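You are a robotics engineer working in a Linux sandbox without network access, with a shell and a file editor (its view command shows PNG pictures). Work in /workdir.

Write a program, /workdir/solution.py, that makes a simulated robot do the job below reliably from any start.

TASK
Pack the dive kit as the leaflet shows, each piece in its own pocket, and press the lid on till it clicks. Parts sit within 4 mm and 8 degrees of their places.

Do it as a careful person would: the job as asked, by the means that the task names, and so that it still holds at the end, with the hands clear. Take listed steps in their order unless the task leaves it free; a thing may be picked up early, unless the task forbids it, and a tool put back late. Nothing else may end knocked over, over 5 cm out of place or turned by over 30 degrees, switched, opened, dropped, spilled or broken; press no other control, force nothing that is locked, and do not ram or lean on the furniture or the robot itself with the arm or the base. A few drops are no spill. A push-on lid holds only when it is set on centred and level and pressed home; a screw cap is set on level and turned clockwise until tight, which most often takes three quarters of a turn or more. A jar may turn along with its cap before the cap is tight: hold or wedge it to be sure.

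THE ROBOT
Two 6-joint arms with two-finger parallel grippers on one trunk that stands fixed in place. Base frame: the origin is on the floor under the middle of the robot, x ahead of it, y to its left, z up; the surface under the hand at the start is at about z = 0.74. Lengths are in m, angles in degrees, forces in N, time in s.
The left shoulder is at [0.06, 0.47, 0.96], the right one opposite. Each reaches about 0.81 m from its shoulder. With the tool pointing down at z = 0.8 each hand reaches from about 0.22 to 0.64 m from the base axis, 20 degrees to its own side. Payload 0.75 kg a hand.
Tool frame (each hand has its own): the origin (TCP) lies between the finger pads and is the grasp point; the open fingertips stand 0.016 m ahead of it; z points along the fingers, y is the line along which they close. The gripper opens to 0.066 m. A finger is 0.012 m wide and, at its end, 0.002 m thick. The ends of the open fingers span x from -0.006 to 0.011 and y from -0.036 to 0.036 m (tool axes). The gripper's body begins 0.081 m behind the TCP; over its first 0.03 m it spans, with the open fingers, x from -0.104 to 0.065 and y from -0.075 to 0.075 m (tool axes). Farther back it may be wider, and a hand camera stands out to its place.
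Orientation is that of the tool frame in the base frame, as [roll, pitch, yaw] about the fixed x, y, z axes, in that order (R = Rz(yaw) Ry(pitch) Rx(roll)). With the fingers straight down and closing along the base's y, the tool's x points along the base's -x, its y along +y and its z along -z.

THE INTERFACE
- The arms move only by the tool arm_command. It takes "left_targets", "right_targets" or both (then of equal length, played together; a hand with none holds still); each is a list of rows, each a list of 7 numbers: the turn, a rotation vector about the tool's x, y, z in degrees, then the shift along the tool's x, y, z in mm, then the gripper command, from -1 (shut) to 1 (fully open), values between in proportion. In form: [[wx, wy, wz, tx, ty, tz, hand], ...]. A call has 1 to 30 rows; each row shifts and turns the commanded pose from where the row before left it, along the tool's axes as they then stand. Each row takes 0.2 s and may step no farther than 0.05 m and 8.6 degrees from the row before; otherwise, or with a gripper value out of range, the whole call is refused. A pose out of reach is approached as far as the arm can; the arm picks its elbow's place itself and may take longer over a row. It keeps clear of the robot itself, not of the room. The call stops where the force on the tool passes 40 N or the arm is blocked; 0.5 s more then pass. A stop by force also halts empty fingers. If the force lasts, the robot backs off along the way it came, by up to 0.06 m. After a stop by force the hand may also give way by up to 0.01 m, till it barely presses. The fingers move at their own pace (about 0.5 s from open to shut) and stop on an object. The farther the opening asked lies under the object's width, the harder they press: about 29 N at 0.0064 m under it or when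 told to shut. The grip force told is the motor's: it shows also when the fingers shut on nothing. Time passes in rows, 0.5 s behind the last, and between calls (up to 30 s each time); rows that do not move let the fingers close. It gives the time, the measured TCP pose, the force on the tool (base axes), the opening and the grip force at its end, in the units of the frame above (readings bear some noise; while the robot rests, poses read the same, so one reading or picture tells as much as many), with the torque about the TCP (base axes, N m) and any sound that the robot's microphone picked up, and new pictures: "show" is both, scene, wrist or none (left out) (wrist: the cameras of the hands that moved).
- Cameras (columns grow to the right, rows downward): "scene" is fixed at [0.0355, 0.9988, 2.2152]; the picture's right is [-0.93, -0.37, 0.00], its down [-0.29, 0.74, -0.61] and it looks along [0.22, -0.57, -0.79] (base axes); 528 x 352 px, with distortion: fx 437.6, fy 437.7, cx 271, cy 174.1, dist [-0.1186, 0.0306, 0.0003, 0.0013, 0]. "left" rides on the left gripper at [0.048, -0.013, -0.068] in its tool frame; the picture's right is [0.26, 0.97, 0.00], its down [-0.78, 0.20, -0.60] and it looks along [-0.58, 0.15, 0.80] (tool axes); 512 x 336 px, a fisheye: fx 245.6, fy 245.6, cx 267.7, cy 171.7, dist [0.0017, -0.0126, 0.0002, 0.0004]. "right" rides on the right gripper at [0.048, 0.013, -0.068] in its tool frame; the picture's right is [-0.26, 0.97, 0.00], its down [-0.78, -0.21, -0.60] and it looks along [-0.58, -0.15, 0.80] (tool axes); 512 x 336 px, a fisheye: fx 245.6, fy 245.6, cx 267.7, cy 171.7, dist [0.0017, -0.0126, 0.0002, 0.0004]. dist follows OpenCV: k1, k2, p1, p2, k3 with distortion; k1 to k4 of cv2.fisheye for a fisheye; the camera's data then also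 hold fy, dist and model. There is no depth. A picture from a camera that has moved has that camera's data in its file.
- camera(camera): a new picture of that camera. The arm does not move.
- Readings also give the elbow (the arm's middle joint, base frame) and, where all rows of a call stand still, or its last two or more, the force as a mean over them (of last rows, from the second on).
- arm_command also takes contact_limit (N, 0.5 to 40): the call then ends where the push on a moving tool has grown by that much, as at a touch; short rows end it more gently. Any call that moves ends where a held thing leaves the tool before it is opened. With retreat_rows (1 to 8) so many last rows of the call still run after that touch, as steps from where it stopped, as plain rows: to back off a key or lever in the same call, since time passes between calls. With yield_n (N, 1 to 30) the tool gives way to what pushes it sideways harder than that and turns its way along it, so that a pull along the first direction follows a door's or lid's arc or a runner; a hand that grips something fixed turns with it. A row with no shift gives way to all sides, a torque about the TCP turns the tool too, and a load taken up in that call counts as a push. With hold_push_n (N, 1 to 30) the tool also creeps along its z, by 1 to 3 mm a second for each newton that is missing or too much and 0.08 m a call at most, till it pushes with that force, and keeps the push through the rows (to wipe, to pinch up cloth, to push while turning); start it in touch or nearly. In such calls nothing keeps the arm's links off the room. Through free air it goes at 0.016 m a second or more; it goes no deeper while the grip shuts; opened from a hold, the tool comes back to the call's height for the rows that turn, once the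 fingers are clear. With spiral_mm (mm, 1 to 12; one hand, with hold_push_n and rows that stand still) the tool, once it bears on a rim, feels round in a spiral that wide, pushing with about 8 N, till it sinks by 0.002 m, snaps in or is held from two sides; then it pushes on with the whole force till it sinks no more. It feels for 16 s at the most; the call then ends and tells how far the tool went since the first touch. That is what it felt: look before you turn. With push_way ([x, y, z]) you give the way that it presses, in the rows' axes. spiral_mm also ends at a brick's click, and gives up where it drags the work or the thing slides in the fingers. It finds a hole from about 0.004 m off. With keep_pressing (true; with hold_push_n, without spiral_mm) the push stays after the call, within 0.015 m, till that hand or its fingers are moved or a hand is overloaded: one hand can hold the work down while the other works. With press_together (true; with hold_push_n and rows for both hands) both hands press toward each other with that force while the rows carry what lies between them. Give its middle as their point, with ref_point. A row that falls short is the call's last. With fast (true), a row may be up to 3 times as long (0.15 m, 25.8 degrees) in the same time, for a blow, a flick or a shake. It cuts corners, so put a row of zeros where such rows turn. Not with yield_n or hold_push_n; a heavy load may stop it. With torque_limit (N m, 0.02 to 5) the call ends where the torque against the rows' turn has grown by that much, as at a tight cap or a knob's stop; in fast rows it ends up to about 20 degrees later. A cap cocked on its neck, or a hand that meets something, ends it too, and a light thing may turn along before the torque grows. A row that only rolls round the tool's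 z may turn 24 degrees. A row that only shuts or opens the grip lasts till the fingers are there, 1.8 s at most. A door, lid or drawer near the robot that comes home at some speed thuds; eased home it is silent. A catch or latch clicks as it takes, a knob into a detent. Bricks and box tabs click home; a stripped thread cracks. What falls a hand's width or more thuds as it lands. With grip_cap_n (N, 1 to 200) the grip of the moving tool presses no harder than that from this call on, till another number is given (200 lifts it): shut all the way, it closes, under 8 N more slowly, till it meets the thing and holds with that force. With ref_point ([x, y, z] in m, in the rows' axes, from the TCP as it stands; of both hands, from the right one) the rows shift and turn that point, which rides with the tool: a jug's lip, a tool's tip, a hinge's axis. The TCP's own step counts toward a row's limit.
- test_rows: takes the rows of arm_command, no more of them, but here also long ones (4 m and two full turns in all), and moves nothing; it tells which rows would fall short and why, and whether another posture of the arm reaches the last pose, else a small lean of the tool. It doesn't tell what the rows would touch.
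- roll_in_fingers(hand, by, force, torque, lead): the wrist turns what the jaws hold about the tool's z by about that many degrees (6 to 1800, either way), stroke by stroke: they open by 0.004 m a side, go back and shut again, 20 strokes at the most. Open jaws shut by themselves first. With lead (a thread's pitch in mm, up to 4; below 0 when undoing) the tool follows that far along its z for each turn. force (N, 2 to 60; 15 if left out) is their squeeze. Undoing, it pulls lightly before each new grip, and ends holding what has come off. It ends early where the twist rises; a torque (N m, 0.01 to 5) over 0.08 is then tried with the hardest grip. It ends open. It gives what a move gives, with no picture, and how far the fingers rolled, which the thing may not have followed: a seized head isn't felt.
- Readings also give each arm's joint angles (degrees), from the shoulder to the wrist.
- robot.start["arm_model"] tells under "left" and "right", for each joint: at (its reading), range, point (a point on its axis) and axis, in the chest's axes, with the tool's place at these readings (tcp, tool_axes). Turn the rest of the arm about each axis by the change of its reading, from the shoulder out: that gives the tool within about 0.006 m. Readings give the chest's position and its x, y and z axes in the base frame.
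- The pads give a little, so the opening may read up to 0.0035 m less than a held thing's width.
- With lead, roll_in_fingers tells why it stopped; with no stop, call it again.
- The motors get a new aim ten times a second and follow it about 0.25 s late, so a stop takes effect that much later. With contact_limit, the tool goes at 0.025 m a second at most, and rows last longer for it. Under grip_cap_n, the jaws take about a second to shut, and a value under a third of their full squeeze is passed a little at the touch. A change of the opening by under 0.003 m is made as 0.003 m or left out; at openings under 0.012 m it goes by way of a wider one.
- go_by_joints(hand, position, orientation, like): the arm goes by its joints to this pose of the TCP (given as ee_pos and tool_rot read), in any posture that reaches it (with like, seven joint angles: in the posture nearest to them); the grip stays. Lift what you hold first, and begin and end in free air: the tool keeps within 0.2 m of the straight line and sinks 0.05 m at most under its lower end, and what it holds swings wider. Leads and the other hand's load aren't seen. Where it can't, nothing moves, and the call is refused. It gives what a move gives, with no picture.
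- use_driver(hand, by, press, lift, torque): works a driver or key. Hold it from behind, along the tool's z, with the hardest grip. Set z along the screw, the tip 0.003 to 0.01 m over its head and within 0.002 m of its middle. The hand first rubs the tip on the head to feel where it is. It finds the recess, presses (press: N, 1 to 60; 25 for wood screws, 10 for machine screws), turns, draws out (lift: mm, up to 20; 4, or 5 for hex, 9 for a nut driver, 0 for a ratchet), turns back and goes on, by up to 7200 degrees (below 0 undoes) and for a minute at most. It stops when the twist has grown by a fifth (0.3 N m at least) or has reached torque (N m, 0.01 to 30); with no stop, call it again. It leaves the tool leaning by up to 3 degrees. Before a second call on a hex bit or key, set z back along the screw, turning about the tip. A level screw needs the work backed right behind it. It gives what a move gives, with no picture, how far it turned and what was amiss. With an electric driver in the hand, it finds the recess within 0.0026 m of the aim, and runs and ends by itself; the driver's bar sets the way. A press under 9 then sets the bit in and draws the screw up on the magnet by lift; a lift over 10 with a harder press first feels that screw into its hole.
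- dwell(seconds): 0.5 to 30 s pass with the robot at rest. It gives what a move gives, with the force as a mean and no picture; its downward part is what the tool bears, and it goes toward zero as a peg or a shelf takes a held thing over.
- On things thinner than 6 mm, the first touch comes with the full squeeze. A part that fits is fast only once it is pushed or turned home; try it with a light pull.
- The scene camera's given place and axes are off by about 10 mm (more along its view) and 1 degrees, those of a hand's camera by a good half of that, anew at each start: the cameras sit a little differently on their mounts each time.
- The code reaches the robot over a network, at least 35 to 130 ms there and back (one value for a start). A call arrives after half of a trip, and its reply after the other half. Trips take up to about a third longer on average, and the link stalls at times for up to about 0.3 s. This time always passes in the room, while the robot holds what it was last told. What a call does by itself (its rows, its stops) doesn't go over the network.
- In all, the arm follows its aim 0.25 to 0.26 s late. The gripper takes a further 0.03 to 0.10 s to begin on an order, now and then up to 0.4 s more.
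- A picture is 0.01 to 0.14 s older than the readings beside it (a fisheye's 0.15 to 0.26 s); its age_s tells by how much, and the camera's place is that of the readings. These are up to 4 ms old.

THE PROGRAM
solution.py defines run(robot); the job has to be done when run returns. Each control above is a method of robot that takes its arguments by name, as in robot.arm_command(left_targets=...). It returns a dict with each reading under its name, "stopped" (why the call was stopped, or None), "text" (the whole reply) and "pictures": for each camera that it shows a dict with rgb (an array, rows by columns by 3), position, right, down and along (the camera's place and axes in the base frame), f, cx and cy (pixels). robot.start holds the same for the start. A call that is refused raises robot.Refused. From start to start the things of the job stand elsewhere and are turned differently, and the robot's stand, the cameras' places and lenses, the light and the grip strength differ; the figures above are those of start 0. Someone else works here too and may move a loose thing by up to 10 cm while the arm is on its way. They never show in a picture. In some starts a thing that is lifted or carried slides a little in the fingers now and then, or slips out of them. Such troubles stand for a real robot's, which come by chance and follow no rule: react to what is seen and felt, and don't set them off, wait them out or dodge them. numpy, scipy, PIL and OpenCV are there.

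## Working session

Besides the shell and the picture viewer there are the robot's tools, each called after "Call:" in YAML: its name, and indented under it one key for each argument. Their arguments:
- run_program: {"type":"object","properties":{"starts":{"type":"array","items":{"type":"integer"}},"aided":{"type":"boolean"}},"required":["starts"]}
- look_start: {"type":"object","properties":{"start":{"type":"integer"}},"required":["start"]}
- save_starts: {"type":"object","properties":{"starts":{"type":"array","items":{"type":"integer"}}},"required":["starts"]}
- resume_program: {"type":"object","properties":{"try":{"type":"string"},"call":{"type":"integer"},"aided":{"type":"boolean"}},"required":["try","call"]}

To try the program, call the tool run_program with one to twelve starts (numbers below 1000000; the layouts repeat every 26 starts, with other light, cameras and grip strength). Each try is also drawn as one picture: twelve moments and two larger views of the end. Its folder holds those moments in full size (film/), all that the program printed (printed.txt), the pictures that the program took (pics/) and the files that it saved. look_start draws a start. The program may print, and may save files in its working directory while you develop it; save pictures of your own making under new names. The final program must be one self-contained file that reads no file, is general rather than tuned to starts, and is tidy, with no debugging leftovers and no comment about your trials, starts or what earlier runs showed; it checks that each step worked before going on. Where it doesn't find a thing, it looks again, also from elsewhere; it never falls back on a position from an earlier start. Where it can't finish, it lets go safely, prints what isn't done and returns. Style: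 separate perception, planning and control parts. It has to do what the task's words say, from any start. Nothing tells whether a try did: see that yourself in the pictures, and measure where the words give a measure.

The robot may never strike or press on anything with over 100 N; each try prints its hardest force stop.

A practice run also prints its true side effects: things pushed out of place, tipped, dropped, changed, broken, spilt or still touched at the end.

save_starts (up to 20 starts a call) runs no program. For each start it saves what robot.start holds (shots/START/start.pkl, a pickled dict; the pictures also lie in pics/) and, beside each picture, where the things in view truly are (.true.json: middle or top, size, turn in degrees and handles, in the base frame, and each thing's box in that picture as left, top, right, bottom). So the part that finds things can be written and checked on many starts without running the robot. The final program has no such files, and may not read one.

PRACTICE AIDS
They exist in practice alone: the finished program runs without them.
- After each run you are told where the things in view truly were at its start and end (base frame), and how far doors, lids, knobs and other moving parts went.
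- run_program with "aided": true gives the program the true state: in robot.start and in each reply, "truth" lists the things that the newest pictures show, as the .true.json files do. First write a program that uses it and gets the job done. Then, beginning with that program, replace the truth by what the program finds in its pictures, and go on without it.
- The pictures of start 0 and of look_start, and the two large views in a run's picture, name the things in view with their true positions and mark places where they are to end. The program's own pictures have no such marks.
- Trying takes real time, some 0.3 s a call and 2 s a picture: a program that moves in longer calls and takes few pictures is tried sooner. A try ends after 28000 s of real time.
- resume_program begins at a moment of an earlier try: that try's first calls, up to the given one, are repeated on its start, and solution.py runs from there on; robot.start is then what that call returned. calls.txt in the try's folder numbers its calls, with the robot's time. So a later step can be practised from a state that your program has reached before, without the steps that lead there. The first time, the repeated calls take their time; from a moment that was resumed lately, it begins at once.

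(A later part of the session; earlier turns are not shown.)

```bash
cd /workdir; ls; ls src dev; wc -l src/*.py; cat runs/016_start6/trace.txt; echo ------; cat runs/016_start17/trace.txt
```

```text
__pycache__
alltrue.txt
dev
pics
runs
shots
solution.py
src
start0
view
dev:
base.py
build.sh
build_exp.sh
cam.py
carve.py
caseba.py
caseba2.py
common.py
data.py
e1.py
e2.py
e3.py
e4.py
e5.py
e6.py
e7.py
e8.py
e9.py
ecommon.py
errm.py
fing.pkl
fing0.py
fing1.py
fing2.py
fric.pkl
kin.py
lib.py
mkviews.py
mont.py
plansim.py
plot.py
rec.py
shapefit.py
shapes_float.pkl
shapes_housing.pkl
steps.pkl
surveyonly.py
t1.py
t10.py
t11.py
t12.py
t13.py
t14.py
t15.py
t16.py
t17.py
t18.py
t19.py
t2.py
t20.py
t21.py
t22.py
t23.py
t3.py
t4.py
t5.py
t6.py
t7.py
t8.py
t9.py
trace.py
views.pkl

src:
00_head.py
10_geometry.py
20_shapes.py
22_gripper.py
24_things.py
30_vision.py
34_calibration.py
36_parts.py
40_motion.py
44_grasping.py
60_arm.py
64_worker.py
70_job.py
    15 src/00_head.py
   173 src/10_geometry.py
   197 src/20_shapes.py
    57 src/22_gripper.py
   215 src/24_things.py
   262 src/30_vision.py
    94 src/34_calibration.py
   295 src/36_parts.py
   122 src/40_motion.py
   267 src/44_grasping.py
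   184 src/60_arm.py
   254 src/64_worker.py
   175 src/70_job.py
  2310 total
   9 find_case q0.90 2.4s [514.3  44.  778.9]
  21 find_case q0.94 2.1s [502.9  32.4 786.7]
  31 ready 10s [10, 10] case [515.1  27.3 788. ] gauge [-5.1  2.7  0.   0.   0.   0.2] [array([-1.2,  0.6, -0.4,  3.7, -1.1, -3.7]), array([ 0.1, -0.5, -0.2, -1.1, -0.9,  3.7])]
  31 leaflet True [-37 240 -48] -10
  45 search 48s 30 views {'thorough': False} missing ['housing', 'battery']
  45    found float 0.94 [ 329 -147  -26] err[ 0.6 -0.1  0.2] yaw0.4 tilt0/0
  45    found light 0.78 [558 -72 -32] err[ 0.5 -0.7  0.7] yaw0.0 tilt0/0
  45    found buckle 0.92 [ 577 -165  -35] err[ 0.5 -0.6  0.4] yaw-0.2 tilt0/0
  45    found buckle 0.88 [298 135 -26] err[0.2 0.3 0.8] yaw0.3 tilt0/0
  45    found red filter 0.88 [240 -10 -14] err[ 0.1  0.3 -0.2] yaw-0.4 tilt0/0
  45    found purple filter 0.84 [270  -9 -14] err[0.6 0.2 0. ] yaw0.1 tilt0/0
  45    found orange filter 0.91 [210 -10 -14] err[0.2 0.2 0. ] yaw-0.0 tilt0/0
  45    found lid 0.87 [-311   12   -9] err[-0.5 -0.3 -0.5] yaw-0.1 tilt3/3
  45    found camera 0.95 [ 189 -174  -24] err[ 0.3 -0.2  0.5] yaw0.5 tilt0/0
  45    found charger 0.96 [463 114 -25] err[0.5 0.3 1.2] yaw-0.2 tilt0/0
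  45    found screw 0.97 [ 221 -102  -27] err[ 0.1  0.2 -0.3] yaw0.0 tilt90/90
  45    found screw 0.89 [205  58 -27] err[ 0.6 -0.4  0.1] yaw0.0 tilt90/90
  45    found battery 0.80 [375  -9 -19] err[1.  0.5 0.2] yaw-0.2 tilt0/0
  45    found battery 0.65 [358 -61 -23] err[ 0.6  0.4 -0.1] yaw-0.1 tilt0/0
  45 search 189s 30 views {'thorough': True} missing ['housing', 'battery']
  46 PRINT Not packed: housing, camera, charger, light, buckle, buckle, float, red filter, purple filter, orange filter, battery, battery, battery, screw, screw
  46 PRINT The lid is not on.
------
   9 find_case q0.97 1.5s [466.5 -21.2 785. ]
  22 find_case q0.95 2.4s [454.  -19.7 790.2]
  32 ready 8s [10, 10] case [461.9 -18.3 788. ] gauge [-1.9 -1.7  0.   0.   0.  -0.4] [array([-1. ,  0.5, -0.1,  1.9,  0.6, -1.5]), array([ 1.1,  0.1,  0.1, -2. , -1.7,  1.4])]
  32 leaflet True [ 92 232 -48] -10
  46 search 49s 30 views {'thorough': False} missing ['housing']
  46    found float 0.84 [257 -98 -26] err[ 0.4  0.1 -0.2] yaw-0.2 tilt0/0
  46    found light 0.65 [572  16 -33] err[ 0.8 -0.6  0.5] yaw0.0 tilt0/0
  46    found buckle 0.97 [ 378 -140  -26] err[ 0.1 -0.2  0.6] yaw-0.2 tilt0/0
  46    found buckle 0.92 [533 129 -35] err[0.9 0.5 0.1] yaw-0.1 tilt0/0
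  46    found red filter 0.92 [240 -10 -14] err[ 0.4 -0.3 -0.2] yaw-0.5 tilt0/0
  46    found purple filter 0.87 [270 -10 -14] err[ 0.5 -0.4 -0.2] yaw0.2 tilt0/0
  46    found orange filter 0.93 [210 -10 -14] err[ 0.  -0.2  0.2] yaw-0.7 tilt0/0
  46    found lid 0.88 [-316  -45   -9] err[-0.2  0.   0.2] yaw0.6 tilt0/0
  46    found camera 0.94 [349 128 -25] err[ 0.2 -0.1  0.4] yaw0.8 tilt0/0
  46    found charger 0.86 [451 116 -26] err[ 0.4 -0.1  0.3] yaw0.2 tilt0/0
  46    found screw 0.93 [ 289 -184  -27] err[ 0.3 -0.6  0.2] yaw0.0 tilt90/90
  46    found screw 0.85 [490  31 -27] err[ 1.1 -0.1 -0. ] yaw0.0 tilt90/90
  46    found battery 0.75 [345 -10 -19] err[ 0.2 -0.1  0.3] yaw-0.2 tilt0/0
  46    found battery 0.71 [ 498 -184  -31] err[ 0.7 -0.1  0.2] yaw0.4 tilt0/0
  46    found battery 0.68 [430  22 -34] err[0.9 0.3 0.9] yaw0.0 tilt90/90
  46 search 84s 30 views {'thorough': True} missing []
  46    found housing 0.61 [211 118 -22] err[-2.3 -7.1 -1.8] yaw-0.3 tilt180/0 <<<
  47 PRINT Not packed: housing, camera, charger, light, buckle, buckle, float, red filter, purple filter, orange filter, battery, battery, battery, screw, screw
  47 PRINT The lid is not on.
```

```bash
cd /workdir; cat src/00_head.py src/10_geometry.py src/20_shapes.py src/22_gripper.py
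```

```text
"""Pack the dive kit as the leaflet shows and press the lid on.

Lengths are in mm and angles in degrees; a pose is a 4 x 4 matrix. The file has
five parts: geometry, models of the things, perception, planning and control,
followed by the job itself.
"""
import itertools
from dataclasses import dataclass
from functools import cached_property

import cv2
import numpy as np
from scipy.optimize import least_squares
from scipy.spatial import ConvexHull
from scipy.spatial.transform import Rotation


# ======================================================================
# Geometry
# ======================================================================

X_AXIS, Y_AXIS, Z_AXIS = np.eye(3)


def norm(v):
    return np.linalg.norm(v, axis=-1)


def unit(v):
    return v / (norm(v)[..., None] + 1e-12)


def dot(a, b):
    return (a * b).sum(-1)


def ramp(x, low, high):
    """0 at low, 1 at high and constant beyond."""
    return np.clip((x - low) / (high - low), 0.0, 1.0)


def wrap(angle):
    return (angle + 180.0) % 360.0 - 180.0


def pose(position=(0, 0, 0), turn=(0, 0, 0)):
    """Poses from positions and rotation vectors; both may be stacked."""
    position, turn = np.asarray(position, float), np.asarray(turn, float)
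    stack = np.broadcast_shapes(position.shape, turn.shape)[:-1]
    rotation = Rotation.from_rotvec(turn.reshape(-1, 3), degrees=True).as_matrix()
    result = np.zeros(stack + (4, 4))
    result[..., :3, :3] = rotation.reshape(turn.shape[:-1] + (3, 3))
    result[..., :3, 3] = position
    result[..., 3, 3] = 1.0
    return result


def about(axis, angle):
    return pose(turn=np.multiply.outer(np.asarray(angle, float), axis))


def frame(x_axis, y_axis, position=(0, 0, 0)):
    result = pose(position)
    result[:3, :3] = np.column_stack([x_axis, y_axis, np.cross(x_axis, y_axis)])
    return result


def inverse(T):
    result = np.array(T)
    result[..., :3, :3] = np.swapaxes(T[..., :3, :3], -1, -2)
    result[..., :3, 3] = -np.einsum('...ji,...j->...i', T[..., :3, :3], T[..., :3, 3])
    return result


def carry(T, points):
    """Points given in the frame T (or in each of a stack of frames), seen from outside."""
    moved = np.asarray(points, float) @ np.swapaxes(T[..., :3, :3], -1, -2)
    return moved + (T[:3, 3] if T.ndim == 2 else T[..., None, :3, 3])


def nudge(T, twist):
    """Shift by twist[:3] and turn about the pose's own origin by twist[3:], in outer axes."""
    twist = np.asarray(twist, float)
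    result = pose(turn=twist[..., 3:]) @ T
    result[..., :3, 3] = T[..., :3, 3] + twist[..., :3]
    return result


def raised(T, height):
    return pose(np.multiply.outer(height, Z_AXIS)) @ T


def twist_between(start, end):
    """The twist that nudges start to end."""
    turn = end[..., :3, :3] @ np.swapaxes(start[..., :3, :3], -1, -2)
    vector = Rotation.from_matrix(turn.reshape(-1, 3, 3)).as_rotvec(degrees=True)
    return np.concatenate([end[..., :3, 3] - start[..., :3, 3],
                           vector.reshape(turn.shape[:-2] + (3,))], -1)


def gap(a, b):
    """Distance and angle between two poses."""
    twist = twist_between(a, b)
    return norm(twist[..., :3]), norm(twist[..., 3:])


def angle_between(a, b):
    return np.degrees(np.arccos(np.clip(dot(unit(a), unit(b)), -1.0, 1.0)))


def heading(v):
    return np.degrees(np.arctan2(v[..., 1], v[..., 0]))


def spread(*sigmas, axes=np.eye(4)):
    """Information matrix of a twist whose errors along and about some axes are independent."""
    turn = np.kron(np.eye(2), axes[:3, :3])
    return turn / np.square(sigmas) @ turn.T


class Kinematics:
    """One arm: the ideal chain that the readings follow, and its calibrated true counterpart."""

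    ELBOW = np.array([59.55, 0.0, 300.0])
    FOREARM, HAND = 300.0, 200.0
    LOWEST = np.array([-170.0, -60.0, 17.0, -125.0, 12.0, -170.0])
    HIGHEST = np.array([170.0, 68.5, 165.0, 125.0, 106.0, 170.0])

    def __init__(self, side):
        self.sign = 1.0 if side == 'right' else -1.0
        self.shoulder = np.array([60.0, -470.0 * self.sign, 960.0])
        self.axes = np.array([self.sign * Z_AXIS, Y_AXIS, Y_AXIS,
                              self.sign * Z_AXIS, Y_AXIS, self.sign * Z_AXIS])
        self.links = pose([self.shoulder, (0, 0, 0), self.ELBOW,
                           (0, 0, self.FOREARM), (0, 0, 0), (0, 0, 0)])
        self.offsets = np.zeros(6)
        self.stand = np.eye(4)
        self.flange = np.eye(4)

    def chain(self, joints):
        """Ideal frames of the six joints and of the tool."""
        frames, current = [], np.eye(4)
        for index, (link, axis) in enumerate(zip(self.links, self.axes)):
            current = current @ link @ about(axis, joints[..., index])
            frames.append(current)
        return frames + [current @ pose((0, 0, self.HAND))]

    def ideal_tool(self, joints):
        return self.chain(joints)[-1]

    def ideal_joints(self, tool):
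        """Elbow-up, wrist-down solution; NaN where the wrist is out of reach."""
        wrist = tool[..., :3, 3] - self.HAND * tool[..., :3, 2] - self.shoulder
        upper, crook = norm(self.ELBOW), np.arctan2(self.ELBOW[0], self.ELBOW[2])
        cosine = (dot(wrist, wrist) - upper ** 2 - self.FOREARM ** 2) / (2 * upper * self.FOREARM)
        bend = np.arccos(np.where(np.abs(cosine) <= 1.0, cosine, np.nan))
        waist = np.arctan2(wrist[..., 1], wrist[..., 0])
        lift = (np.arctan2(norm(wrist[..., :2]), wrist[..., 2])
                - np.arctan2(self.FOREARM * np.sin(bend), upper + self.FOREARM * np.cos(bend)))
        pitch = lift + bend
        out = np.stack([np.cos(waist), np.sin(waist), 0 * waist], -1)
        cos, sin = np.cos(pitch)[..., None], np.sin(pitch)[..., None]
        forearm = np.stack([cos * out - sin * Z_AXIS, np.cross(Z_AXIS, out),
                            sin * out + cos * Z_AXIS], -2)
        hand = forearm @ tool[..., :3, :3]
        return np.degrees(np.stack([
            self.sign * waist, lift - crook, bend + crook,
            self.sign * np.arctan2(hand[..., 1, 2], hand[..., 0, 2]),
            np.arccos(np.clip(hand[..., 2, 2], -1.0, 1.0)),
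            self.sign * np.arctan2(hand[..., 2, 1], -hand[..., 2, 0])], -1))

    def tool(self, joints):
        return self.stand @ self.ideal_tool(joints + self.offsets) @ self.flange

    def joints(self, tool):
        return self.ideal_joints(inverse(self.stand) @ tool @ inverse(self.flange)) - self.offsets

    def jacobian(self, joints):
        """Twist of the tool for one degree of each joint."""
        frames = self.chain(joints + self.offsets)
        axes = np.array([T[:3, :3] @ axis for T, axis in zip(frames, self.axes)])
        levers = frames[-1][:3, 3] - np.array([T[:3, 3] for T in frames[:-1]])
        return np.vstack([np.radians(np.cross(axes, levers)).T, axes.T])

    def margin(self, joints):
        """Degrees left to the nearest joint limit; negative where out of reach."""
        room = np.minimum(joints - self.LOWEST, self.HIGHEST - joints).min(-1)
        return np.nan_to_num(room, nan=-99.0)


# ======================================================================
# Models: shapes
# ======================================================================

ANY, DARK, DIM, CLEAR, WHITE, SILVER, YELLOW, GREEN, BLUE, RED, PURPLE, ORANGE = range(12)
SAMPLE_STEP = 2.5


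@dataclass
class Edges:
    """Points along a shape's edges, with the normals of the two faces that meet there."""
    point: np.ndarray
    tangent: np.ndarray
    left: np.ndarray
    right: np.ndarray
    inward: np.ndarray      # towards the tone of a painted edge; zero for the edge of a solid
    radius: np.ndarray
    tone: np.ndarray
    crisp: np.ndarray       # whether the edge also shows between two visible faces
    floor: np.ndarray       # a pocket's floor edge: its mouth as x, y, half sizes and height
    owner: np.ndarray       # index of the edge's solid in its shape; -1 for a painted edge

    @staticmethod
    def along(start, end, left, right, tone, radius=0.0, inward=(0, 0, 0), crisp=False,
              floor=(0, 0, 0, 0, 0), step=SAMPLE_STEP):
        length = norm(end - start)
        count = int(length / step + 0.5) or int(length > 0.3 * step)
        share = (np.arange(count) + 0.5) / max(count, 1)
        shared = (unit(end - start), left, right, inward, radius, tone, crisp, floor, -1)
        return Edges(start + share[:, None] * (end - start),
                     *(np.repeat(np.array([value]), count, 0) for value in shared))

    @staticmethod
    def join(pieces):
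        return Edges(*map(np.concatenate, zip(*(vars(piece).values() for piece in pieces))))

    def __getitem__(self, chosen):
        return Edges(*(values[chosen] for values in vars(self).values()))


class Solid:
    """A convex body: the hull of some corners, grown all round by a radius."""

    def __init__(self, corners, tone=ANY, radius=0.0):
        self.corners, self.tone, self.radius = np.array(corners, float), tone, radius
        self.hull = ConvexHull(self.corners)
        planes = self.hull.equations
        planes = planes[np.unique(planes.round(5) + 0.0, axis=0, return_index=True)[1]]
        self.normals, self.offsets = planes[:, :3], radius - planes[:, 3]
        self.low, self.high = self.corners.min(0) - radius, self.corners.max(0) + radius
        self.extent = norm(self.corners).max() + radius

    def edges(self, step=SAMPLE_STEP):
        normals, pieces = self.hull.equations[:, :3], []
        for face, neighbours in enumerate(self.hull.neighbors):
            for opposite, other in enumerate(neighbours):
                fold = angle_between(normals[face], normals[other])
                if other > face and fold > 1.0:
                    start, end = self.corners[np.delete(self.hull.simplices[face], opposite)]
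                    pieces.append(Edges.along(
                        start, end, normals[face], normals[other], self.tone, self.radius,
                        crisp=fold > 50 and self.radius < 1.3, step=step))
        return Edges.join(pieces)

    def blocks(self, eye, points, margin):
        """Whether the sight lines from eye to the points pass through the body grown by margin."""
        room = self.offsets + margin - self.normals @ eye
        rate = (points - eye) @ self.normals.T
        crossing = room / np.where(np.abs(rate) < 1e-9, 1e-9, rate)
        enter = np.where(rate < 0, crossing, 0.0).max(-1)
        leave = np.where(rate >= 0, crossing, 1.0).min(-1)
        return np.maximum(enter, 0.0) < np.minimum(leave, 1.0)

    def distance(self, points):
        """A lower bound of the distance from the body, negative inside."""
        return (points @ self.normals.T - self.offsets).max(-1)


def rectangle(width, depth, x=0.0, y=0.0, corner=0.0):
    """Outline, anticlockwise, optionally with round corners."""
    arc = np.radians(np.linspace(0, 90, 5) if corner else [45.0])
    outline = []
    for quarter, (sx, sy) in enumerate([(1, 1), (-1, 1), (-1, -1), (1, -1)]):
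        turn = arc + quarter * np.pi / 2
        centre = (x + sx * (width / 2 - corner), y + sy * (depth / 2 - corner))
        outline.append(centre + corner * np.column_stack([np.cos(turn), np.sin(turn)]))
    return np.vstack(outline)


def circle(diameter, x=0.0, y=0.0, sides=24):
    turn = np.arange(sides) * 2 * np.pi / sides
    return (x, y) + diameter / 2 * np.column_stack([np.cos(turn), np.sin(turn)])


def at_height(outline, z):
    return np.column_stack([outline, np.full(len(outline), float(z))])


def prism(outline, bottom, top, tone=ANY, radius=0.0):
    return Solid(np.vstack([at_height(outline, bottom + radius),
                            at_height(outline, top - radius)]), tone, radius)


def box(width, depth, bottom, top, tone=ANY, radius=0.0, x=0.0, y=0.0):
    return prism(rectangle(width - 2 * radius, depth - 2 * radius, x, y),
                 bottom, top, tone, radius)


def cylinder(diameter, bottom, top, tone=ANY, radius=0.0, x=0.0, y=0.0, sides=24):
    return prism(circle(diameter - 2 * radius, x, y, sides), bottom, top, tone, radius)


def painted(outline, z, tone, face=np.eye(4), outside=False, floor=(0, 0, 0, 0, 0),
            step=SAMPLE_STEP):
    """Border of a patch at height z of the frame face; the tone lies inside or outside it."""
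    corners, normal = carry(face, at_height(outline, z)), face[:3, 2]
    side = -1.0 if outside else 1.0
    return Edges.join([
        Edges.along(start, end, normal, normal, tone, floor=floor, step=step,
                    inward=side * unit(np.cross(normal, end - start)))
        for start, end in zip(corners, np.roll(corners, -1, 0))])


@dataclass
class Contour:
    """The edges of a shape that show from one side, in the shape's frame."""
    point: np.ndarray
    tangent: np.ndarray
    outward: np.ndarray     # across the edge and the sight line, away from the tone
    tone: np.ndarray
    certain: np.ndarray     # outlines and painted edges, as opposed to mere creases

    def __getitem__(self, chosen):
        return Contour(*(values[chosen] for values in vars(self).values()))


class Shape:
    """Convex solids with painted patches."""

    def __init__(self, solids, patches=(), step=SAMPLE_STEP):
        self.solids = solids
        pieces = [solid.edges(step) for solid in solids]
        for index, piece in enumerate(pieces):
            piece.owner[:] = index
        self.edges = Edges.join(pieces + list(patches))
        self.low = np.min([solid.low for solid in solids], 0)
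        self.high = np.max([solid.high for solid in solids], 0)
        self.size = self.high - self.low
        self.extent = max(solid.extent for solid in solids)

    @cached_property
    def balls(self):
        """Centres and radii of balls along the edges, which stand for the shape in collision checks."""
        centres = [np.vstack([solid.corners, solid.edges(12).point]) for solid in self.solids]
        radii = [np.full(len(some), solid.radius) for some, solid in zip(centres, self.solids)]
        return np.vstack(centres), np.concatenate(radii)

    def blocks(self, eye, points, margin):
        return np.any([solid.blocks(eye, points, margin)
                       for solid in self.solids if solid.tone != CLEAR], 0)

    def distance(self, points):
        return np.min([solid.distance(points) for solid in self.solids], 0)

    def bottom(self, placed):
        """Height of the lowest point at a pose or a stack of poses."""
        return np.min([carry(placed, solid.corners)[..., 2].min(-1) - solid.radius
                       for solid in self.solids], 0)

    def contour(self, eye):
        edges = self.edges
        sight = unit(eye - edges.point)
        facing = np.stack([dot(edges.left, sight), dot(edges.right, sight)])
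        paint = edges.inward.any(1)
        outline = ~paint & (facing[0] * facing[1] <= 0)
        front = (facing.min(0) > 0.15) & (paint | edges.crisp)
        edges, sight, outline, paint = (values[outline | front]
                                        for values in (edges, sight, outline, paint))
        across = unit(np.cross(edges.tangent, sight))
        middle = unit(edges.left + edges.right)
        outward = across * np.sign(dot(across, np.where(paint[:, None], -edges.inward, middle)))[:, None]
        point = edges.point + edges.radius[:, None] * np.where(outline[:, None], outward, middle)
        covered = np.zeros(len(point), bool)
        for index, solid in enumerate(self.solids):
            foreign = (edges.owner != index) & (solid.tone != CLEAR)
            covered |= foreign & solid.blocks(eye, point + outline[:, None] * 0.5 * outward, -0.15)
            alike = foreign & outline & (edges.tone == solid.tone)
            if alike.any():
                outline &= ~(alike & solid.blocks(eye, point + outward - 200 * sight, 0.0))
        sunk = edges.floor[:, 2] > 0
        if sunk.any():
            mouth, start = edges.floor[sunk], point[sunk]
            top = start + sight[sunk] * ((mouth[:, 4] - start[:, 2]) / sight[sunk, 2])[:, None]
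            covered[sunk] = (np.abs(top[:, :2] - mouth[:, :2]) > mouth[:, 2:4] - 1.5).any(1)
        return Contour(point, edges.tangent, outward, edges.tone, outline | paint)[~covered]


# ======================================================================
# Models: the gripper (tool frame)
# ======================================================================

FULL_OPENING = 66.0
TIP = np.array([2.3, 0.0, 16.0])        # midway between the fingertips


def finger_section(z, outer_z=None):
    """Corners of the finger on the +y side, shut, where its inner face is at height z."""
    corners = []
    for level, start, slope in ((z, -0.15, 0.084), (z if outer_z is None else outer_z, 0.75, 0.412)):
        back = TIP[2] - level
        corners += [(x, start + slope * back, level) for x in (-2.7 - 0.32 * back, 7.35 + 0.22 * back)]
    return corners


def both_fingers(corners, opening):
    return [(np.array(corners) + (0, opening / 2, 0)) * (1, side, 1) for side in (1, -1)]


def fingertips(opening):
    """The straight ends of the fingers, whose outlines tell where the camera sits."""
    wedge = finger_section(TIP[2]) + finger_section(-32.0)
    shape = Shape([Solid(corners, DARK) for corners in both_fingers(wedge, opening)], step=1.2)
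    shape.edges.crisp[:] = False
    shape.edges = shape.edges[shape.edges.point[:, 2] > -14]
    return shape


def whole_fingers(opening):
    """All of the fingers that the hand's camera can see."""
    wedge = finger_section(TIP[2]) + finger_section(-90.0, -37.0)
    ring = [(x, y, z) for x, z in circle(21, 17, -49.5, sides=12) for y in (18, 25.5)]
    root = [(x, y, z) for x in (-25, 18.5) for y, z in ((12, -54), (27, -51), (6, -85), (26, -85))]
    return Shape([Solid(corners) for piece in (wedge, ring, root)
                  for corners in both_fingers(piece, opening)], step=20)


def gripper_balls(opening):
    """Centres and radii of balls that stand for the hand in collision checks."""
    balls = []
    for z in (16, 12, 7, 1, -6, -15, -25, -37):
        corners = np.array(finger_section(z))
        if z < 5:
            corners = np.vstack([corners, (corners[::2] + corners[1::2]) / 2])
        balls += [(*point, 0.05 * (TIP[2] - z)) for point in np.vstack(both_fingers(corners, opening))]
    roots = [(17, 22, -50), (-16, 19, -55), (0, 19, -68)]
    balls += [(*point, 17) for point in np.vstack(both_fingers(roots, opening))]
    balls += [(x, y, -85, 20) for x in (-12, 12) for y in (-64, -32, 0, 32, 64)]
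    balls += [(x, y, z, 20) for x, z in ((-50, -100), (-90, -107), (-100, -122)) for y in (-14, 14)]
    balls += [(50, y, -84, 19) for y in (-13, 13)]
    balls += [(0, 0, z, 42) for z in (-125, -165, -205)]
    balls = np.array(balls, float)
    return balls[:, :3], balls[:, 3]
```

```bash
cd /workdir; cat src/24_things.py src/30_vision.py
```

```text
# ======================================================================
# Models: the case and the kit
# ======================================================================

TABLE_TOP = 740.0
BOARD_TOP = 748.0

# The case's frame lies on the foam: x to the right as in the leaflet, y away from the robot.
FOAM_TOP = 788.0
FOAM = rectangle(269.2, 179.6)


@dataclass(frozen=True)
class Pocket:
    x: float
    y: float
    width: float
    length: float
    depth: float
    round: bool = False

    def holds(self, points):
        """Whether points, in the case's frame, lie over the pocket."""
        return (np.abs(points[..., :2] - (self.x, self.y)) < (self.width / 2 + 1, self.length / 2 + 1)).all(-1)

    def edges(self):
        if self.round:
            return [painted(circle(self.width, self.x, self.y), 0, DARK, outside=True, step=3)]
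        outline = rectangle(self.width, self.length, self.x, self.y)
        mouth = (self.x, self.y, self.width / 2, self.length / 2, 0)
        rim = painted(outline, 0, DARK, outside=True, step=4)
        floor = painted(outline, -self.depth, DARK, outside=True, floor=mouth, step=6)
        return [rim, floor] if self.width > 20 else [rim]


POCKETS = {
    'housing': [Pocket(-88, 50, 82.7, 60.8, 22)],
    'camera': [Pocket(-4, 50, 67.7, 48.7, 14)],
    'charger': [Pocket(64, 50, 51.6, 45.6, 14)],
    'light': [Pocket(88, -14, 41.5, 41.5, 16, True)],
    'buckle': [Pocket(x, -66, 41.6, 27.7, 11) for x in (30, 90)],
    'float': [Pocket(-68, -66, 111.7, 30.1, 15)],
    'red filter': [Pocket(-115, -14, 11.4, 53.5, 28)],
    'purple filter': [Pocket(-87, -14, 11.4, 53.5, 28)],
    'orange filter': [Pocket(-59, -14, 11.4, 53.5, 28)],
    'screw': [Pocket(118, y, 11, 11, 27, True) for y in (68, 30)],
    'battery': [Pocket(x, -14, 12.5, 33.5, 19) for x in (-22, 6, 34)],
}


CASE = Shape([box(286, 196, BOARD_TOP - FOAM_TOP, 0)])
CASE.edges = Edges.join([painted(FOAM, 0, DARK, step=6)] + [
    edges for pockets in POCKETS.values() for pocket in pockets for edges in pocket.edges()])

# The fixture that the case sits in and the furniture around it, in the case's frame.
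TABLE = box(3000, 3000, -500, TABLE_TOP - FOAM_TOP)
BOARD = box(880, 330, TABLE_TOP - FOAM_TOP, BOARD_TOP - FOAM_TOP, x=50, y=-18)
CRADLE = box(304, 214, BOARD_TOP - FOAM_TOP, -24)
RACK = box(210, 70, BOARD_TOP - FOAM_TOP, -24, x=293, y=-10)
SCREW_BLOCK = box(80, 34, BOARD_TOP - FOAM_TOP, -18, x=435, y=-74)
SIDE_WALL = box(400, 3000, -500, 1000, x=870)
SLOTS = ([Pocket(x, -10, 13, 55, 12) for x in (210, 240, 270)]
         + [Pocket(x, -10, 14, 35, 12) for x in (315, 345, 375)])
TABLE_SPAN = np.array([(-470.0, -215.0), (660.0, 360.0)])

# The leaflet's stand, from the middle of its foot, and the room left for it until it is found.
LEAFLET = Shape([Solid([(x, y, z) for x in (-210, 210) for y, z in ((-2.8, 0), (150, 265), (195, 0))])])
LEAFLET.edges = painted(rectangle(420, 300, 0, 150), 0, WHITE, pose((0, 0, 5), (60, 0, 0)), step=10)
LEAFLET_ROOM = Solid([(x, y, z) for x in (-260, 330)
                      for y, z in ((135, -48), (285, 220), (520, 220), (520, -48))])


@dataclass(frozen=True)
class Grip:
    """A block of a part whose two faces across an axis the fingers may take."""
    low: tuple
    high: tuple
    axis: int
    cost: float = 0.0

    @property
    def middle(self):
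        return np.mean([self.low, self.high], 0)


UPRIGHT, UPSIDE_DOWN = np.eye(4), about(X_AXIS, 180)
ON_SIDE = [about(X_AXIS, 90), about(X_AXIS, -90)]
ON_END = [about(Y_AXIS, 90), about(Y_AXIS, -90)]
ROUND = 24


@dataclass(eq=False)
class Kind:
    """A kind of part. Its frame lies in its middle, with z up as it sits in its pocket."""
    name: str
    tone: int
    shape: Shape
    grips: list
    folds: int              # it looks the same after this fraction of a turn about its z
    rests: list             # ways to lie on a flat top, the usual ones first
    usual_rests: int = 1
    turn: float = 0.0       # about z, from the case's frame to the packed part's
    lead: float = 0.0       # length of a thin end that enters the pocket ahead of the snug part
    weight: float = 0.0     # in N, where it is enough to bend the arm

    @property
    def twins(self):
        return about(Z_AXIS, np.arange(self.folds) * 360 / self.folds)


def housing():
    latch = painted(rectangle(21.8, 21.4, 0, -5.4), 40.2, DARK, frame(-Y_AXIS, Z_AXIS))
    ring = painted(circle(23.4, 15.2), 19.7, DARK, outside=True)
    shape = Shape([box(80.4, 58.3, -20, 11, SILVER, 5.7), box(33.5, 33.5, 6, 19.7, DARK, 4.2, 15.2)],
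                  [ring, latch])
    grips = [Grip((-37, -29, -17), (37, 29, 9), 1), Grip((-37, -26, -20), (-6, 26, 11), 2, 2)]
    return Kind('housing', SILVER, shape, grips, 1, [UPRIGHT, *ON_END, *ON_SIDE, UPSIDE_DOWN])


def action_camera():
    rings = [painted(circle(23.4, 15, -4.1), 15.8, DARK, outside=True),
             painted(circle(18.4, 15, -4.1), 15.8, DARK)]
    shape = Shape([box(65.7, 45.7, -15.5, 9.6, DARK, 3.5), box(26.7, 26.7, 7, 15.8, DARK, 2.2, 15, -4.1)],
                  rings)
    grips = [Grip((-31, -23, -14), (31, 23, 8), 1), Grip((-31, -21, -15.5), (-3, 21, 9.5), 2, 2)]
    return Kind('camera', DARK, shape, grips, 1, [UPRIGHT, *ON_END, *ON_SIDE, UPSIDE_DOWN])


def charger():
    slots = [painted(rectangle(33.6, 11.6, 0, y), 14, DARK) for y in (9, -9)]
    grips = [Grip((-23, -22, -12), (23, 22, 12), 1), Grip((-25, -20, -12), (25, 20, 12), 0)]
    return Kind('charger', WHITE, Shape([box(50, 44, -14, 14, WHITE, 4.1)], slots), grips, 2,
                [UPRIGHT, ON_SIDE[0], ON_END[0], UPSIDE_DOWN])


def dive_light():
    shape = Shape([cylinder(39.6, -15, 14.3, GREEN, 1.5, sides=32)],
                  [painted(circle(32.4, sides=32), 15, GREEN, outside=True)])
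    return Kind('light', GREEN, shape, [Grip((-4, -20, -14), (4, 20, 13.5), 1)], ROUND,
                [UPRIGHT, ON_SIDE[0], UPSIDE_DOWN])


def buckle():
    prongs = [box(15.2, 2.9, -1.5, 12.6, BLUE, 0.8, 0, y) for y in (-6.35, 0, 6.35)]
    grips = [Grip((-7.5, -7.8, -1), (7.5, 7.8, 12.6), 1), Grip((-7.6, -7.8, -1), (7.6, 7.8, 12.6), 0, 0.5),
             Grip((-19, -13, -13), (19, 13, -0.5), 1), Grip((-20, -12, -13), (20, 12, -0.5), 0)]
    return Kind('buckle', BLUE, Shape([box(39.6, 25.6, -13, -0.4, BLUE, 1.9), *prongs]), grips, 2,
                [UPRIGHT, ON_SIDE[0], ON_END[0], UPSIDE_DOWN])


def dive_float():
    bands = Edges.join([painted(rectangle(4.5, 14, x), 14, DARK, about(X_AXIS, roll))
                        for x in (-30, 30) for roll in range(0, 360, 90)])
    shape = Shape([box(109.5, 27.5, -14, 14, YELLOW, 6.6)], [bands[np.abs(bands.tangent[:, 0]) < 0.5]])
    return Kind('float', YELLOW, shape, [Grip((-50, -14, -11), (50, 14, 11), 1)], 2, [UPRIGHT])


def colour_filter(name, tone):
    grips = [Grip((-25, -5, -21), (25, 5, 21), 1), Grip((-26, -5, -21), (26, 5, 21), 0, 1)]
    return Kind(name, tone, Shape([box(51.5, 9.7, -22, 22, tone, 2.1)]), grips, 2,
                [UPRIGHT, ON_SIDE[0], ON_END[0]], turn=90)


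def knob_screw():
    shape = Shape([cylinder(25.2, 9.8, 22.5, DARK, 2.3), cylinder(9.5, -6, 10.3, DARK, 0.3, sides=16),
                   cylinder(4.5, -22, -5.5, ANY, 0.3, sides=12)], step=2)
    return Kind('screw', DARK, shape, [Grip((-5, -12.5, 9.8), (5, 12.5, 22.5), 1)], ROUND,
                [ON_SIDE[0], UPSIDE_DOWN], usual_rests=2, lead=16)


def battery():
    labels = [painted(rectangle(26.6, 19.4, 0, -3.9), 5.45, DARK, frame(way * X_AXIS, Z_AXIS))
              for way in (1, -1)]
    grips = [Grip((-15.5, -5.5, -16.5), (15.5, 5.5, 16.5), 1),
             Grip((-16, -5.5, -16.5), (16, 5.5, 16.5), 0, 1)]
    return Kind('battery', WHITE, Shape([box(31.8, 10.9, -17, 16.9, WHITE, 1.2)], labels), grips, 2,
                [UPRIGHT, ON_SIDE[0], ON_END[0], UPSIDE_DOWN], usual_rests=3, turn=90)


LID_PLATE = 7.5                 # the top of the lid's plate, in the lid's frame
LID_SEAT = pose((0, 0, 25))     # the lid as it lies on the case, before it is pressed home


def clear_lid():
    handle = [box(95.3, 15.6, 20, 31, DARK, 2.3)] + [box(11.6, 15.6, 3, 22, DARK, 2.3, x) for x in (-42, 42)]
    gasket = ([box(250, 1.8, -30.5, -25.2, DIM, 0.85, 0, y) for y in (98, -98)]
              + [box(1.8, 160, -30.5, -25.2, DIM, 0.85, x) for x in (143, -143)])
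    shape = Shape([*handle, *gasket, box(286, 196, -31, LID_PLATE, CLEAR)])
    edges = shape.edges
    edges.crisp[:] = False
    sparse = np.arange(len(edges.point)) % 3 == 0
    shape.edges = edges[((edges.tone == DARK) & (edges.point[:, 2] > 8)) | ((edges.tone == DIM) & sparse)]
    return Kind('lid', DARK, shape, [Grip((-34, -7.8, 20), (34, 7.8, 31), 1)], 2, [UPRIGHT], weight=4.5)


# The kit in the leaflet's order.
KIT = [housing(), action_camera(), charger(), dive_light(), buckle(), dive_float(),
       colour_filter('red filter', RED), colour_filter('purple filter', PURPLE),
       colour_filter('orange filter', ORANGE), battery(), knob_screw()]
LID = clear_lid()


def seat_in(pocket, kind):
    """The pose of a packed part in the case's frame."""
    return pose((pocket.x, pocket.y, -pocket.depth - kind.shape.low[2]), (0, 0, kind.turn))


@dataclass(eq=False)
class Part:
    kind: Kind
    pose: np.ndarray
    packed: bool = False
    quality: float = 1.0    # of the last fit to a picture


# ======================================================================
# Perception: pictures and the fitting of shapes to their edges
# ======================================================================

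HUES = {YELLOW: (48, 16), GREEN: (148, 28), BLUE: (220, 18), RED: (357, 12),
        PURPLE: (280, 28), ORANGE: (27, 12)}


def tone_match(colour, tone):
    """How well colours, relative to the grey of the work board, fit a tone: 0 to 1."""
    high, low = colour.max(-1), colour.min(-1)
    saturation = (high - low) / (high + 0.08)
    if tone == DARK:
        return ramp(high, 0.72, 0.5) * ramp(high - low, 0.3, 0.18)
    if tone == WHITE:
        return ramp(low, 0.5, 0.85) * ramp(saturation, 0.26, 0.16)
    if tone == SILVER:
        return ramp(low, 0.35, 0.6) * ramp(saturation, 0.3, 0.2)
    if tone not in HUES:
        return np.full(high.shape, 0.5)
    red, green, blue = np.moveaxis(colour, -1, 0)
    hue = np.degrees(np.arctan2(np.sqrt(3) * (green - blue), 2 * red - green - blue))
    centre, width = HUES[tone]
    vivid = ramp(saturation, 0.42, 0.55) if tone == BLUE else ramp(saturation, 0.25, 0.45)
    return ramp(np.abs(wrap(hue - centre)), 1.4 * width, 0.8 * width) * vivid


def tones_match(colour, tones):
    """tone_match with one tone for each row of colours."""
    result = np.empty(colour.shape[:-1])
    for tone in np.unique(tones):
        result[tones == tone] = tone_match(colour[tones == tone], tone)
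    return result


class Lens:
    """A hand camera's fisheye projection."""

    def __init__(self, picture):
        self.focal = np.array([picture['f'], picture['fy']])
        self.centre = np.array([picture['cx'], picture['cy']])
        self.distortion = np.array(picture['dist'])
        height, width = picture['rgb'].shape[:2]
        self.size = np.array([width, height])
        self.grid = self.rays(np.dstack(np.meshgrid(np.arange(width), np.arange(height))))
        lit = (picture['rgb'].max(2) > 8).astype(np.uint8)
        radius = norm(self.grid[..., :2])
        rim = np.quantile(radius[lit > 0], 0.997)
        self.field = cv2.erode((radius < rim).astype(np.uint8), np.ones((7, 7)), borderValue=0) > 0

    def stretch(self, angle):
        return 1 + np.polyval(np.append(self.distortion[::-1], 0), angle * angle)

    def pixels(self, points):
        side = norm(points[..., :2]) + 1e-9
        angle = np.arctan2(side, points[..., 2])
        scale = angle * self.stretch(angle) / side
        return self.centre + self.focal * points[..., :2] * scale[..., None]

    def rays(self, pixels):
        flat = (pixels - self.centre) / self.focal
        bent = angle = norm(flat) + 1e-9
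        for _ in range(6):
            angle = bent / self.stretch(angle)
        return np.concatenate([flat * (np.sin(angle) / bent)[..., None],
                               np.cos(angle)[..., None]], -1)

    def within(self, pixels, mask):
        column, row = np.moveaxis(np.clip(pixels.round().astype(int), 0, self.size - 1), -1, 0)
        return mask[row, column]

    def cover(self, shape, placed, margin):
        """The pixels that a shape, at a pose in the camera's frame, covers."""
        covered = np.zeros(self.size[::-1], np.uint8)
        into_shape = inverse(placed)
        far = carry(into_shape, self.grid[1::3, 1::3].reshape(-1, 3) * 1000.0)
        coarse = shape.blocks(into_shape[:3, 3], far, 0.0).reshape(self.grid[1::3, 1::3].shape[:2])
        coarse = np.kron(coarse, np.ones((3, 3), np.uint8))[:self.size[1], :self.size[0]]
        covered[:coarse.shape[0], :coarse.shape[1]] = coarse
        return cv2.dilate(covered, cv2.getStructuringElement(cv2.MORPH_ELLIPSE, (2 * margin + 1,) * 2)) > 0


class View:
    """One picture with the camera's pose, the joint readings and the usable pixels."""

    def __init__(self, rgb, lens, camera, clear, joints=None):
        self.lens, self.camera, self.joints = lens, camera, joints
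        self.clear = clear
        self.colour = rgb / self.neutral_grey(rgb)

    def neutral_grey(self, rgb):
        """The commonest pale, unsaturated colour, as a reference for exposure and colour cast."""
        colours = rgb[::3, ::3][self.clear[::3, ::3]].astype(np.float32)
        high = colours.max(1)
        pale = (high - colours.min(1) < 0.17 * high) & (high > 0.6 * np.quantile(high, 0.8))
        return np.median(colours[pale] if pale.sum() > 300 else colours, 0) + 1.0

    def pixels(self, points):
        return self.lens.pixels(carry(inverse(self.camera), points))

    def usable(self, pixels):
        return self.lens.within(pixels, self.clear)

    def sample(self, pixels, image=None):
        flat = pixels.astype(np.float32).reshape(-1, 2)
        grid = np.resize(flat, (len(flat) // 1000 + 1, 1000, 2))
        values = cv2.remap(self.colour if image is None else image, grid, None, cv2.INTER_LINEAR)
        return values.reshape(1000 * len(grid), -1)[:len(flat)].reshape(pixels.shape[:-1] + (-1,))

    @cached_property
    def background(self):
        """How pale the surroundings of each pixel are."""
        pale = np.where(self.clear, self.colour.min(2), 1.0)
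        return cv2.medianBlur(np.clip(128 * pale, 0, 255).astype(np.uint8), 81) / np.float32(128)


def hidden(view, points, others, margin=0.0):
    """Which points the others, pairs of a body and its pose, hide from the camera."""
    eye = view.camera[:3, 3]
    result = np.zeros(len(points), bool)
    for body, placed in others:
        near = norm(np.cross(unit(points - eye), placed[:3, 3] - eye)) < body.extent + 2
        if near.any():
            into_body = inverse(placed)
            result[near] |= body.blocks(carry(into_body, eye), carry(into_body, points[near]), margin)
    return result


@dataclass
class Matches:
    """Contour points, each with the plane through the camera in which its edge was seen."""
    point: np.ndarray
    plane: np.ndarray
    weight: np.ndarray
    worth: np.ndarray       # what each point counts for the fit's quality
    expected: float         # the worth of all points that ought to show
    whole: float            # and of all that would with nothing in the way

    def residuals(self, view, placed):
        """Distances from the seen edges in pixels, and their change with a nudge of the pose."""
        points = carry(placed, self.point)
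        sight = points - view.camera[:3, 3]
        slope = self.plane @ view.camera[:3, :3].T * (view.lens.focal[0] / norm(sight))[:, None]
        turning = np.radians(np.cross(points - placed[:3, 3], slope))
        return dot(sight, slope), np.hstack([slope, turning])


def match_edges(view, shape, placed, reach, others=()):
    """Look for each contour point's edge within reach pixels across it."""
    eye = carry(inverse(placed), view.camera[:3, 3])
    contour = shape.contour(eye)
    points = carry(placed, contour.point)
    length = norm(np.cross(contour.tangent, unit(contour.point - eye)))
    whole = length[contour.certain].sum()
    shown = view.usable(view.pixels(points)) & ~hidden(view, points, others) & (contour.certain | (reach <= 3))
    contour, length = contour[shown], length[shown]
    if not shown.any():
        return Matches(contour.point, contour.point, length, length, 0.0, whole)
    seen_from = inverse(view.camera) @ placed
    points = carry(seen_from, contour.point)
    pixel_size = norm(points)[:, None] / view.lens.focal[0]
    outward = contour.outward @ seen_from[:3, :3].T * pixel_size
    tangent = contour.tangent @ seen_from[:3, :3].T * pixel_size
    centre = view.lens.pixels(points)
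    across = view.lens.pixels(points + outward) - centre
    along = unit(view.lens.pixels(points + tangent) - centre)
    steps = np.arange(-reach - 1.5, reach + 1.51, 0.5)
    line = centre[:, None] + across[:, None] * steps[:, None]
    profile = view.sample(line[:, :, None] + along[:, None, None] * np.arange(-1, 2)[:, None]).mean(2)
    contrast = norm(profile[:, 2:] - profile[:, :-2])
    peak, before, after = contrast[:, 2:-2], contrast[:, 1:-3], contrast[:, 3:-1]
    fitting = tones_match(profile, contour.tone)
    toned = fitting[:, :-6] * (1 - 0.6 * fitting[:, 6:])
    toned[~contour.certain | (contour.tone == ANY)] = 0.5
    dim = contour.tone == DIM
    toned[dim] = ramp((profile[dim, 5:-1] - profile[dim, 1:-5]).mean(-1), 0.0, 0.1) - 0.1
    strength = ramp(peak, 0.02, 0.2) ** 0.5 * (0.1 + toned) * ((peak >= before) & (peak > after))
    strength *= view.usable(line[:, 3:-3])
    best = (strength * np.exp(-(steps[3:-3] / reach) ** 2)).argmax(1)
    peak, before, after, strength = (values[np.arange(len(best)), best]
                                     for values in (peak, before, after, strength))
    offset = steps[3:-3][best] + 0.25 * (before - after) / np.minimum(before - 2 * peak + after, -1e-6)
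    plane = unit(np.cross(tangent, points + outward * offset[:, None]))
    found = strength > 0.1
    weight = ramp(strength, 0.0, 0.5) * np.where(contour.certain, 1.0, 0.4) * length
    worth = ramp(strength, 0.1, 0.25) * contour.certain * length
    return Matches(contour.point[found], plane[found], weight[found], worth[found],
                   length[contour.certain].sum(), whole)


@dataclass
class Fit:
    pose: np.ndarray
    information: np.ndarray     # what the pictures alone tell about a nudge of the pose
    quality: float              # share of the visible contour that lies on fitting edges
    shown: float                # share of the contour that is visible


LOOSE = spread(15, 15, 15, 15, 15, 15)


def adjust(matches, placed, reach, prior, anchor):
    """The pose that best suits pairs of matches and their view; stray edges count ever less."""
    weight = np.concatenate([match.weight for match, _ in matches])
    for scale in (0.6 * reach, 0.4 * reach, 0.25 * reach):
        residual, slope = map(np.concatenate, zip(*(
            match.residuals(view, placed) for match, view in matches)))
        trusted = slope.T * (weight / (1 + (residual / scale) ** 2))
        information = trusted @ slope
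        step = -np.linalg.solve(information + prior,
                                trusted @ residual + prior @ twist_between(anchor, placed))
        placed = nudge(placed, step)
    close = ramp(np.abs(residual + slope @ step), 1.3, 0.7)
    agreeing = close @ np.concatenate([match.worth for match, _ in matches])
    expected, whole = np.sum([(match.expected, match.whole) for match, _ in matches], 0)
    return Fit(placed, information, agreeing / (expected + 3.0), expected / (whole + 1e-9))


def fit_shape(shape, guess, views, reaches=(8, 5, 3, 2, 2), prior=LOOSE, others=(), anchor=None):
    """Move a shape until its contours lie on the edges in the views; prior ties it to anchor."""
    placed, anchor = guess, guess if anchor is None else anchor
    for reach in reaches:
        matches = [(match_edges(view, shape, placed, reach, others), view) for view in views]
        fit = adjust(matches, placed, reach, prior, anchor)
        placed = fit.pose
    return fit


def score_poses(shape, candidates, shifts, views, width, others=()):
    """Share of the contour that has a fitting edge within width mm, for each pose and shift."""
    agreeing, expected = np.zeros((2, len(candidates), len(shifts)))
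    for view, (index, placed) in itertools.product(views, enumerate(candidates)):
        contour = shape.contour(carry(inverse(placed), view.camera[:3, 3]))
        contour = contour[contour.certain]
        contour = contour[::len(contour.point) // 70 + 1]
        if not len(contour.point):
            continue
        points = carry(placed, contour.point)[:, None] + shifts
        across = (contour.outward @ placed[:3, :3].T * width)[:, None]
        pixels = view.pixels(np.stack([points - across, points + across], 1))
        seen = view.usable(pixels).all(1) & ~hidden(view, points[:, len(shifts) // 2], others)[:, None]
        colour = view.sample(pixels)
        fitting = tones_match(colour, contour.tone)
        edge = ramp(norm(colour[:, 0] - colour[:, 1]), 0.05, 0.35)
        agreeing[index] += (seen * edge * fitting[:, 0] * (1 - 0.5 * fitting[:, 1])).sum(0)
        expected[index] += seen.sum(0)
    return agreeing / (expected + 12.0)


def level_shifts(reach, step):
    steps = np.arange(-int(reach / step), int(reach / step) + 1) * step
    return at_height(np.dstack(np.meshgrid(steps, steps)).reshape(-1, 2), 0)


def best_guesses(shape, candidates, shifts, views, width, count, others=()):
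    """The most promising of the shifted candidates, as pairs of score and pose."""
    scores = score_poses(shape, candidates, shifts, views, width, others)
    order = np.argsort(-scores.max(1))[:count]
    return [(scores[index].max(), pose(shifts[scores[index].argmax()]) @ candidates[index])
            for index in order]
```

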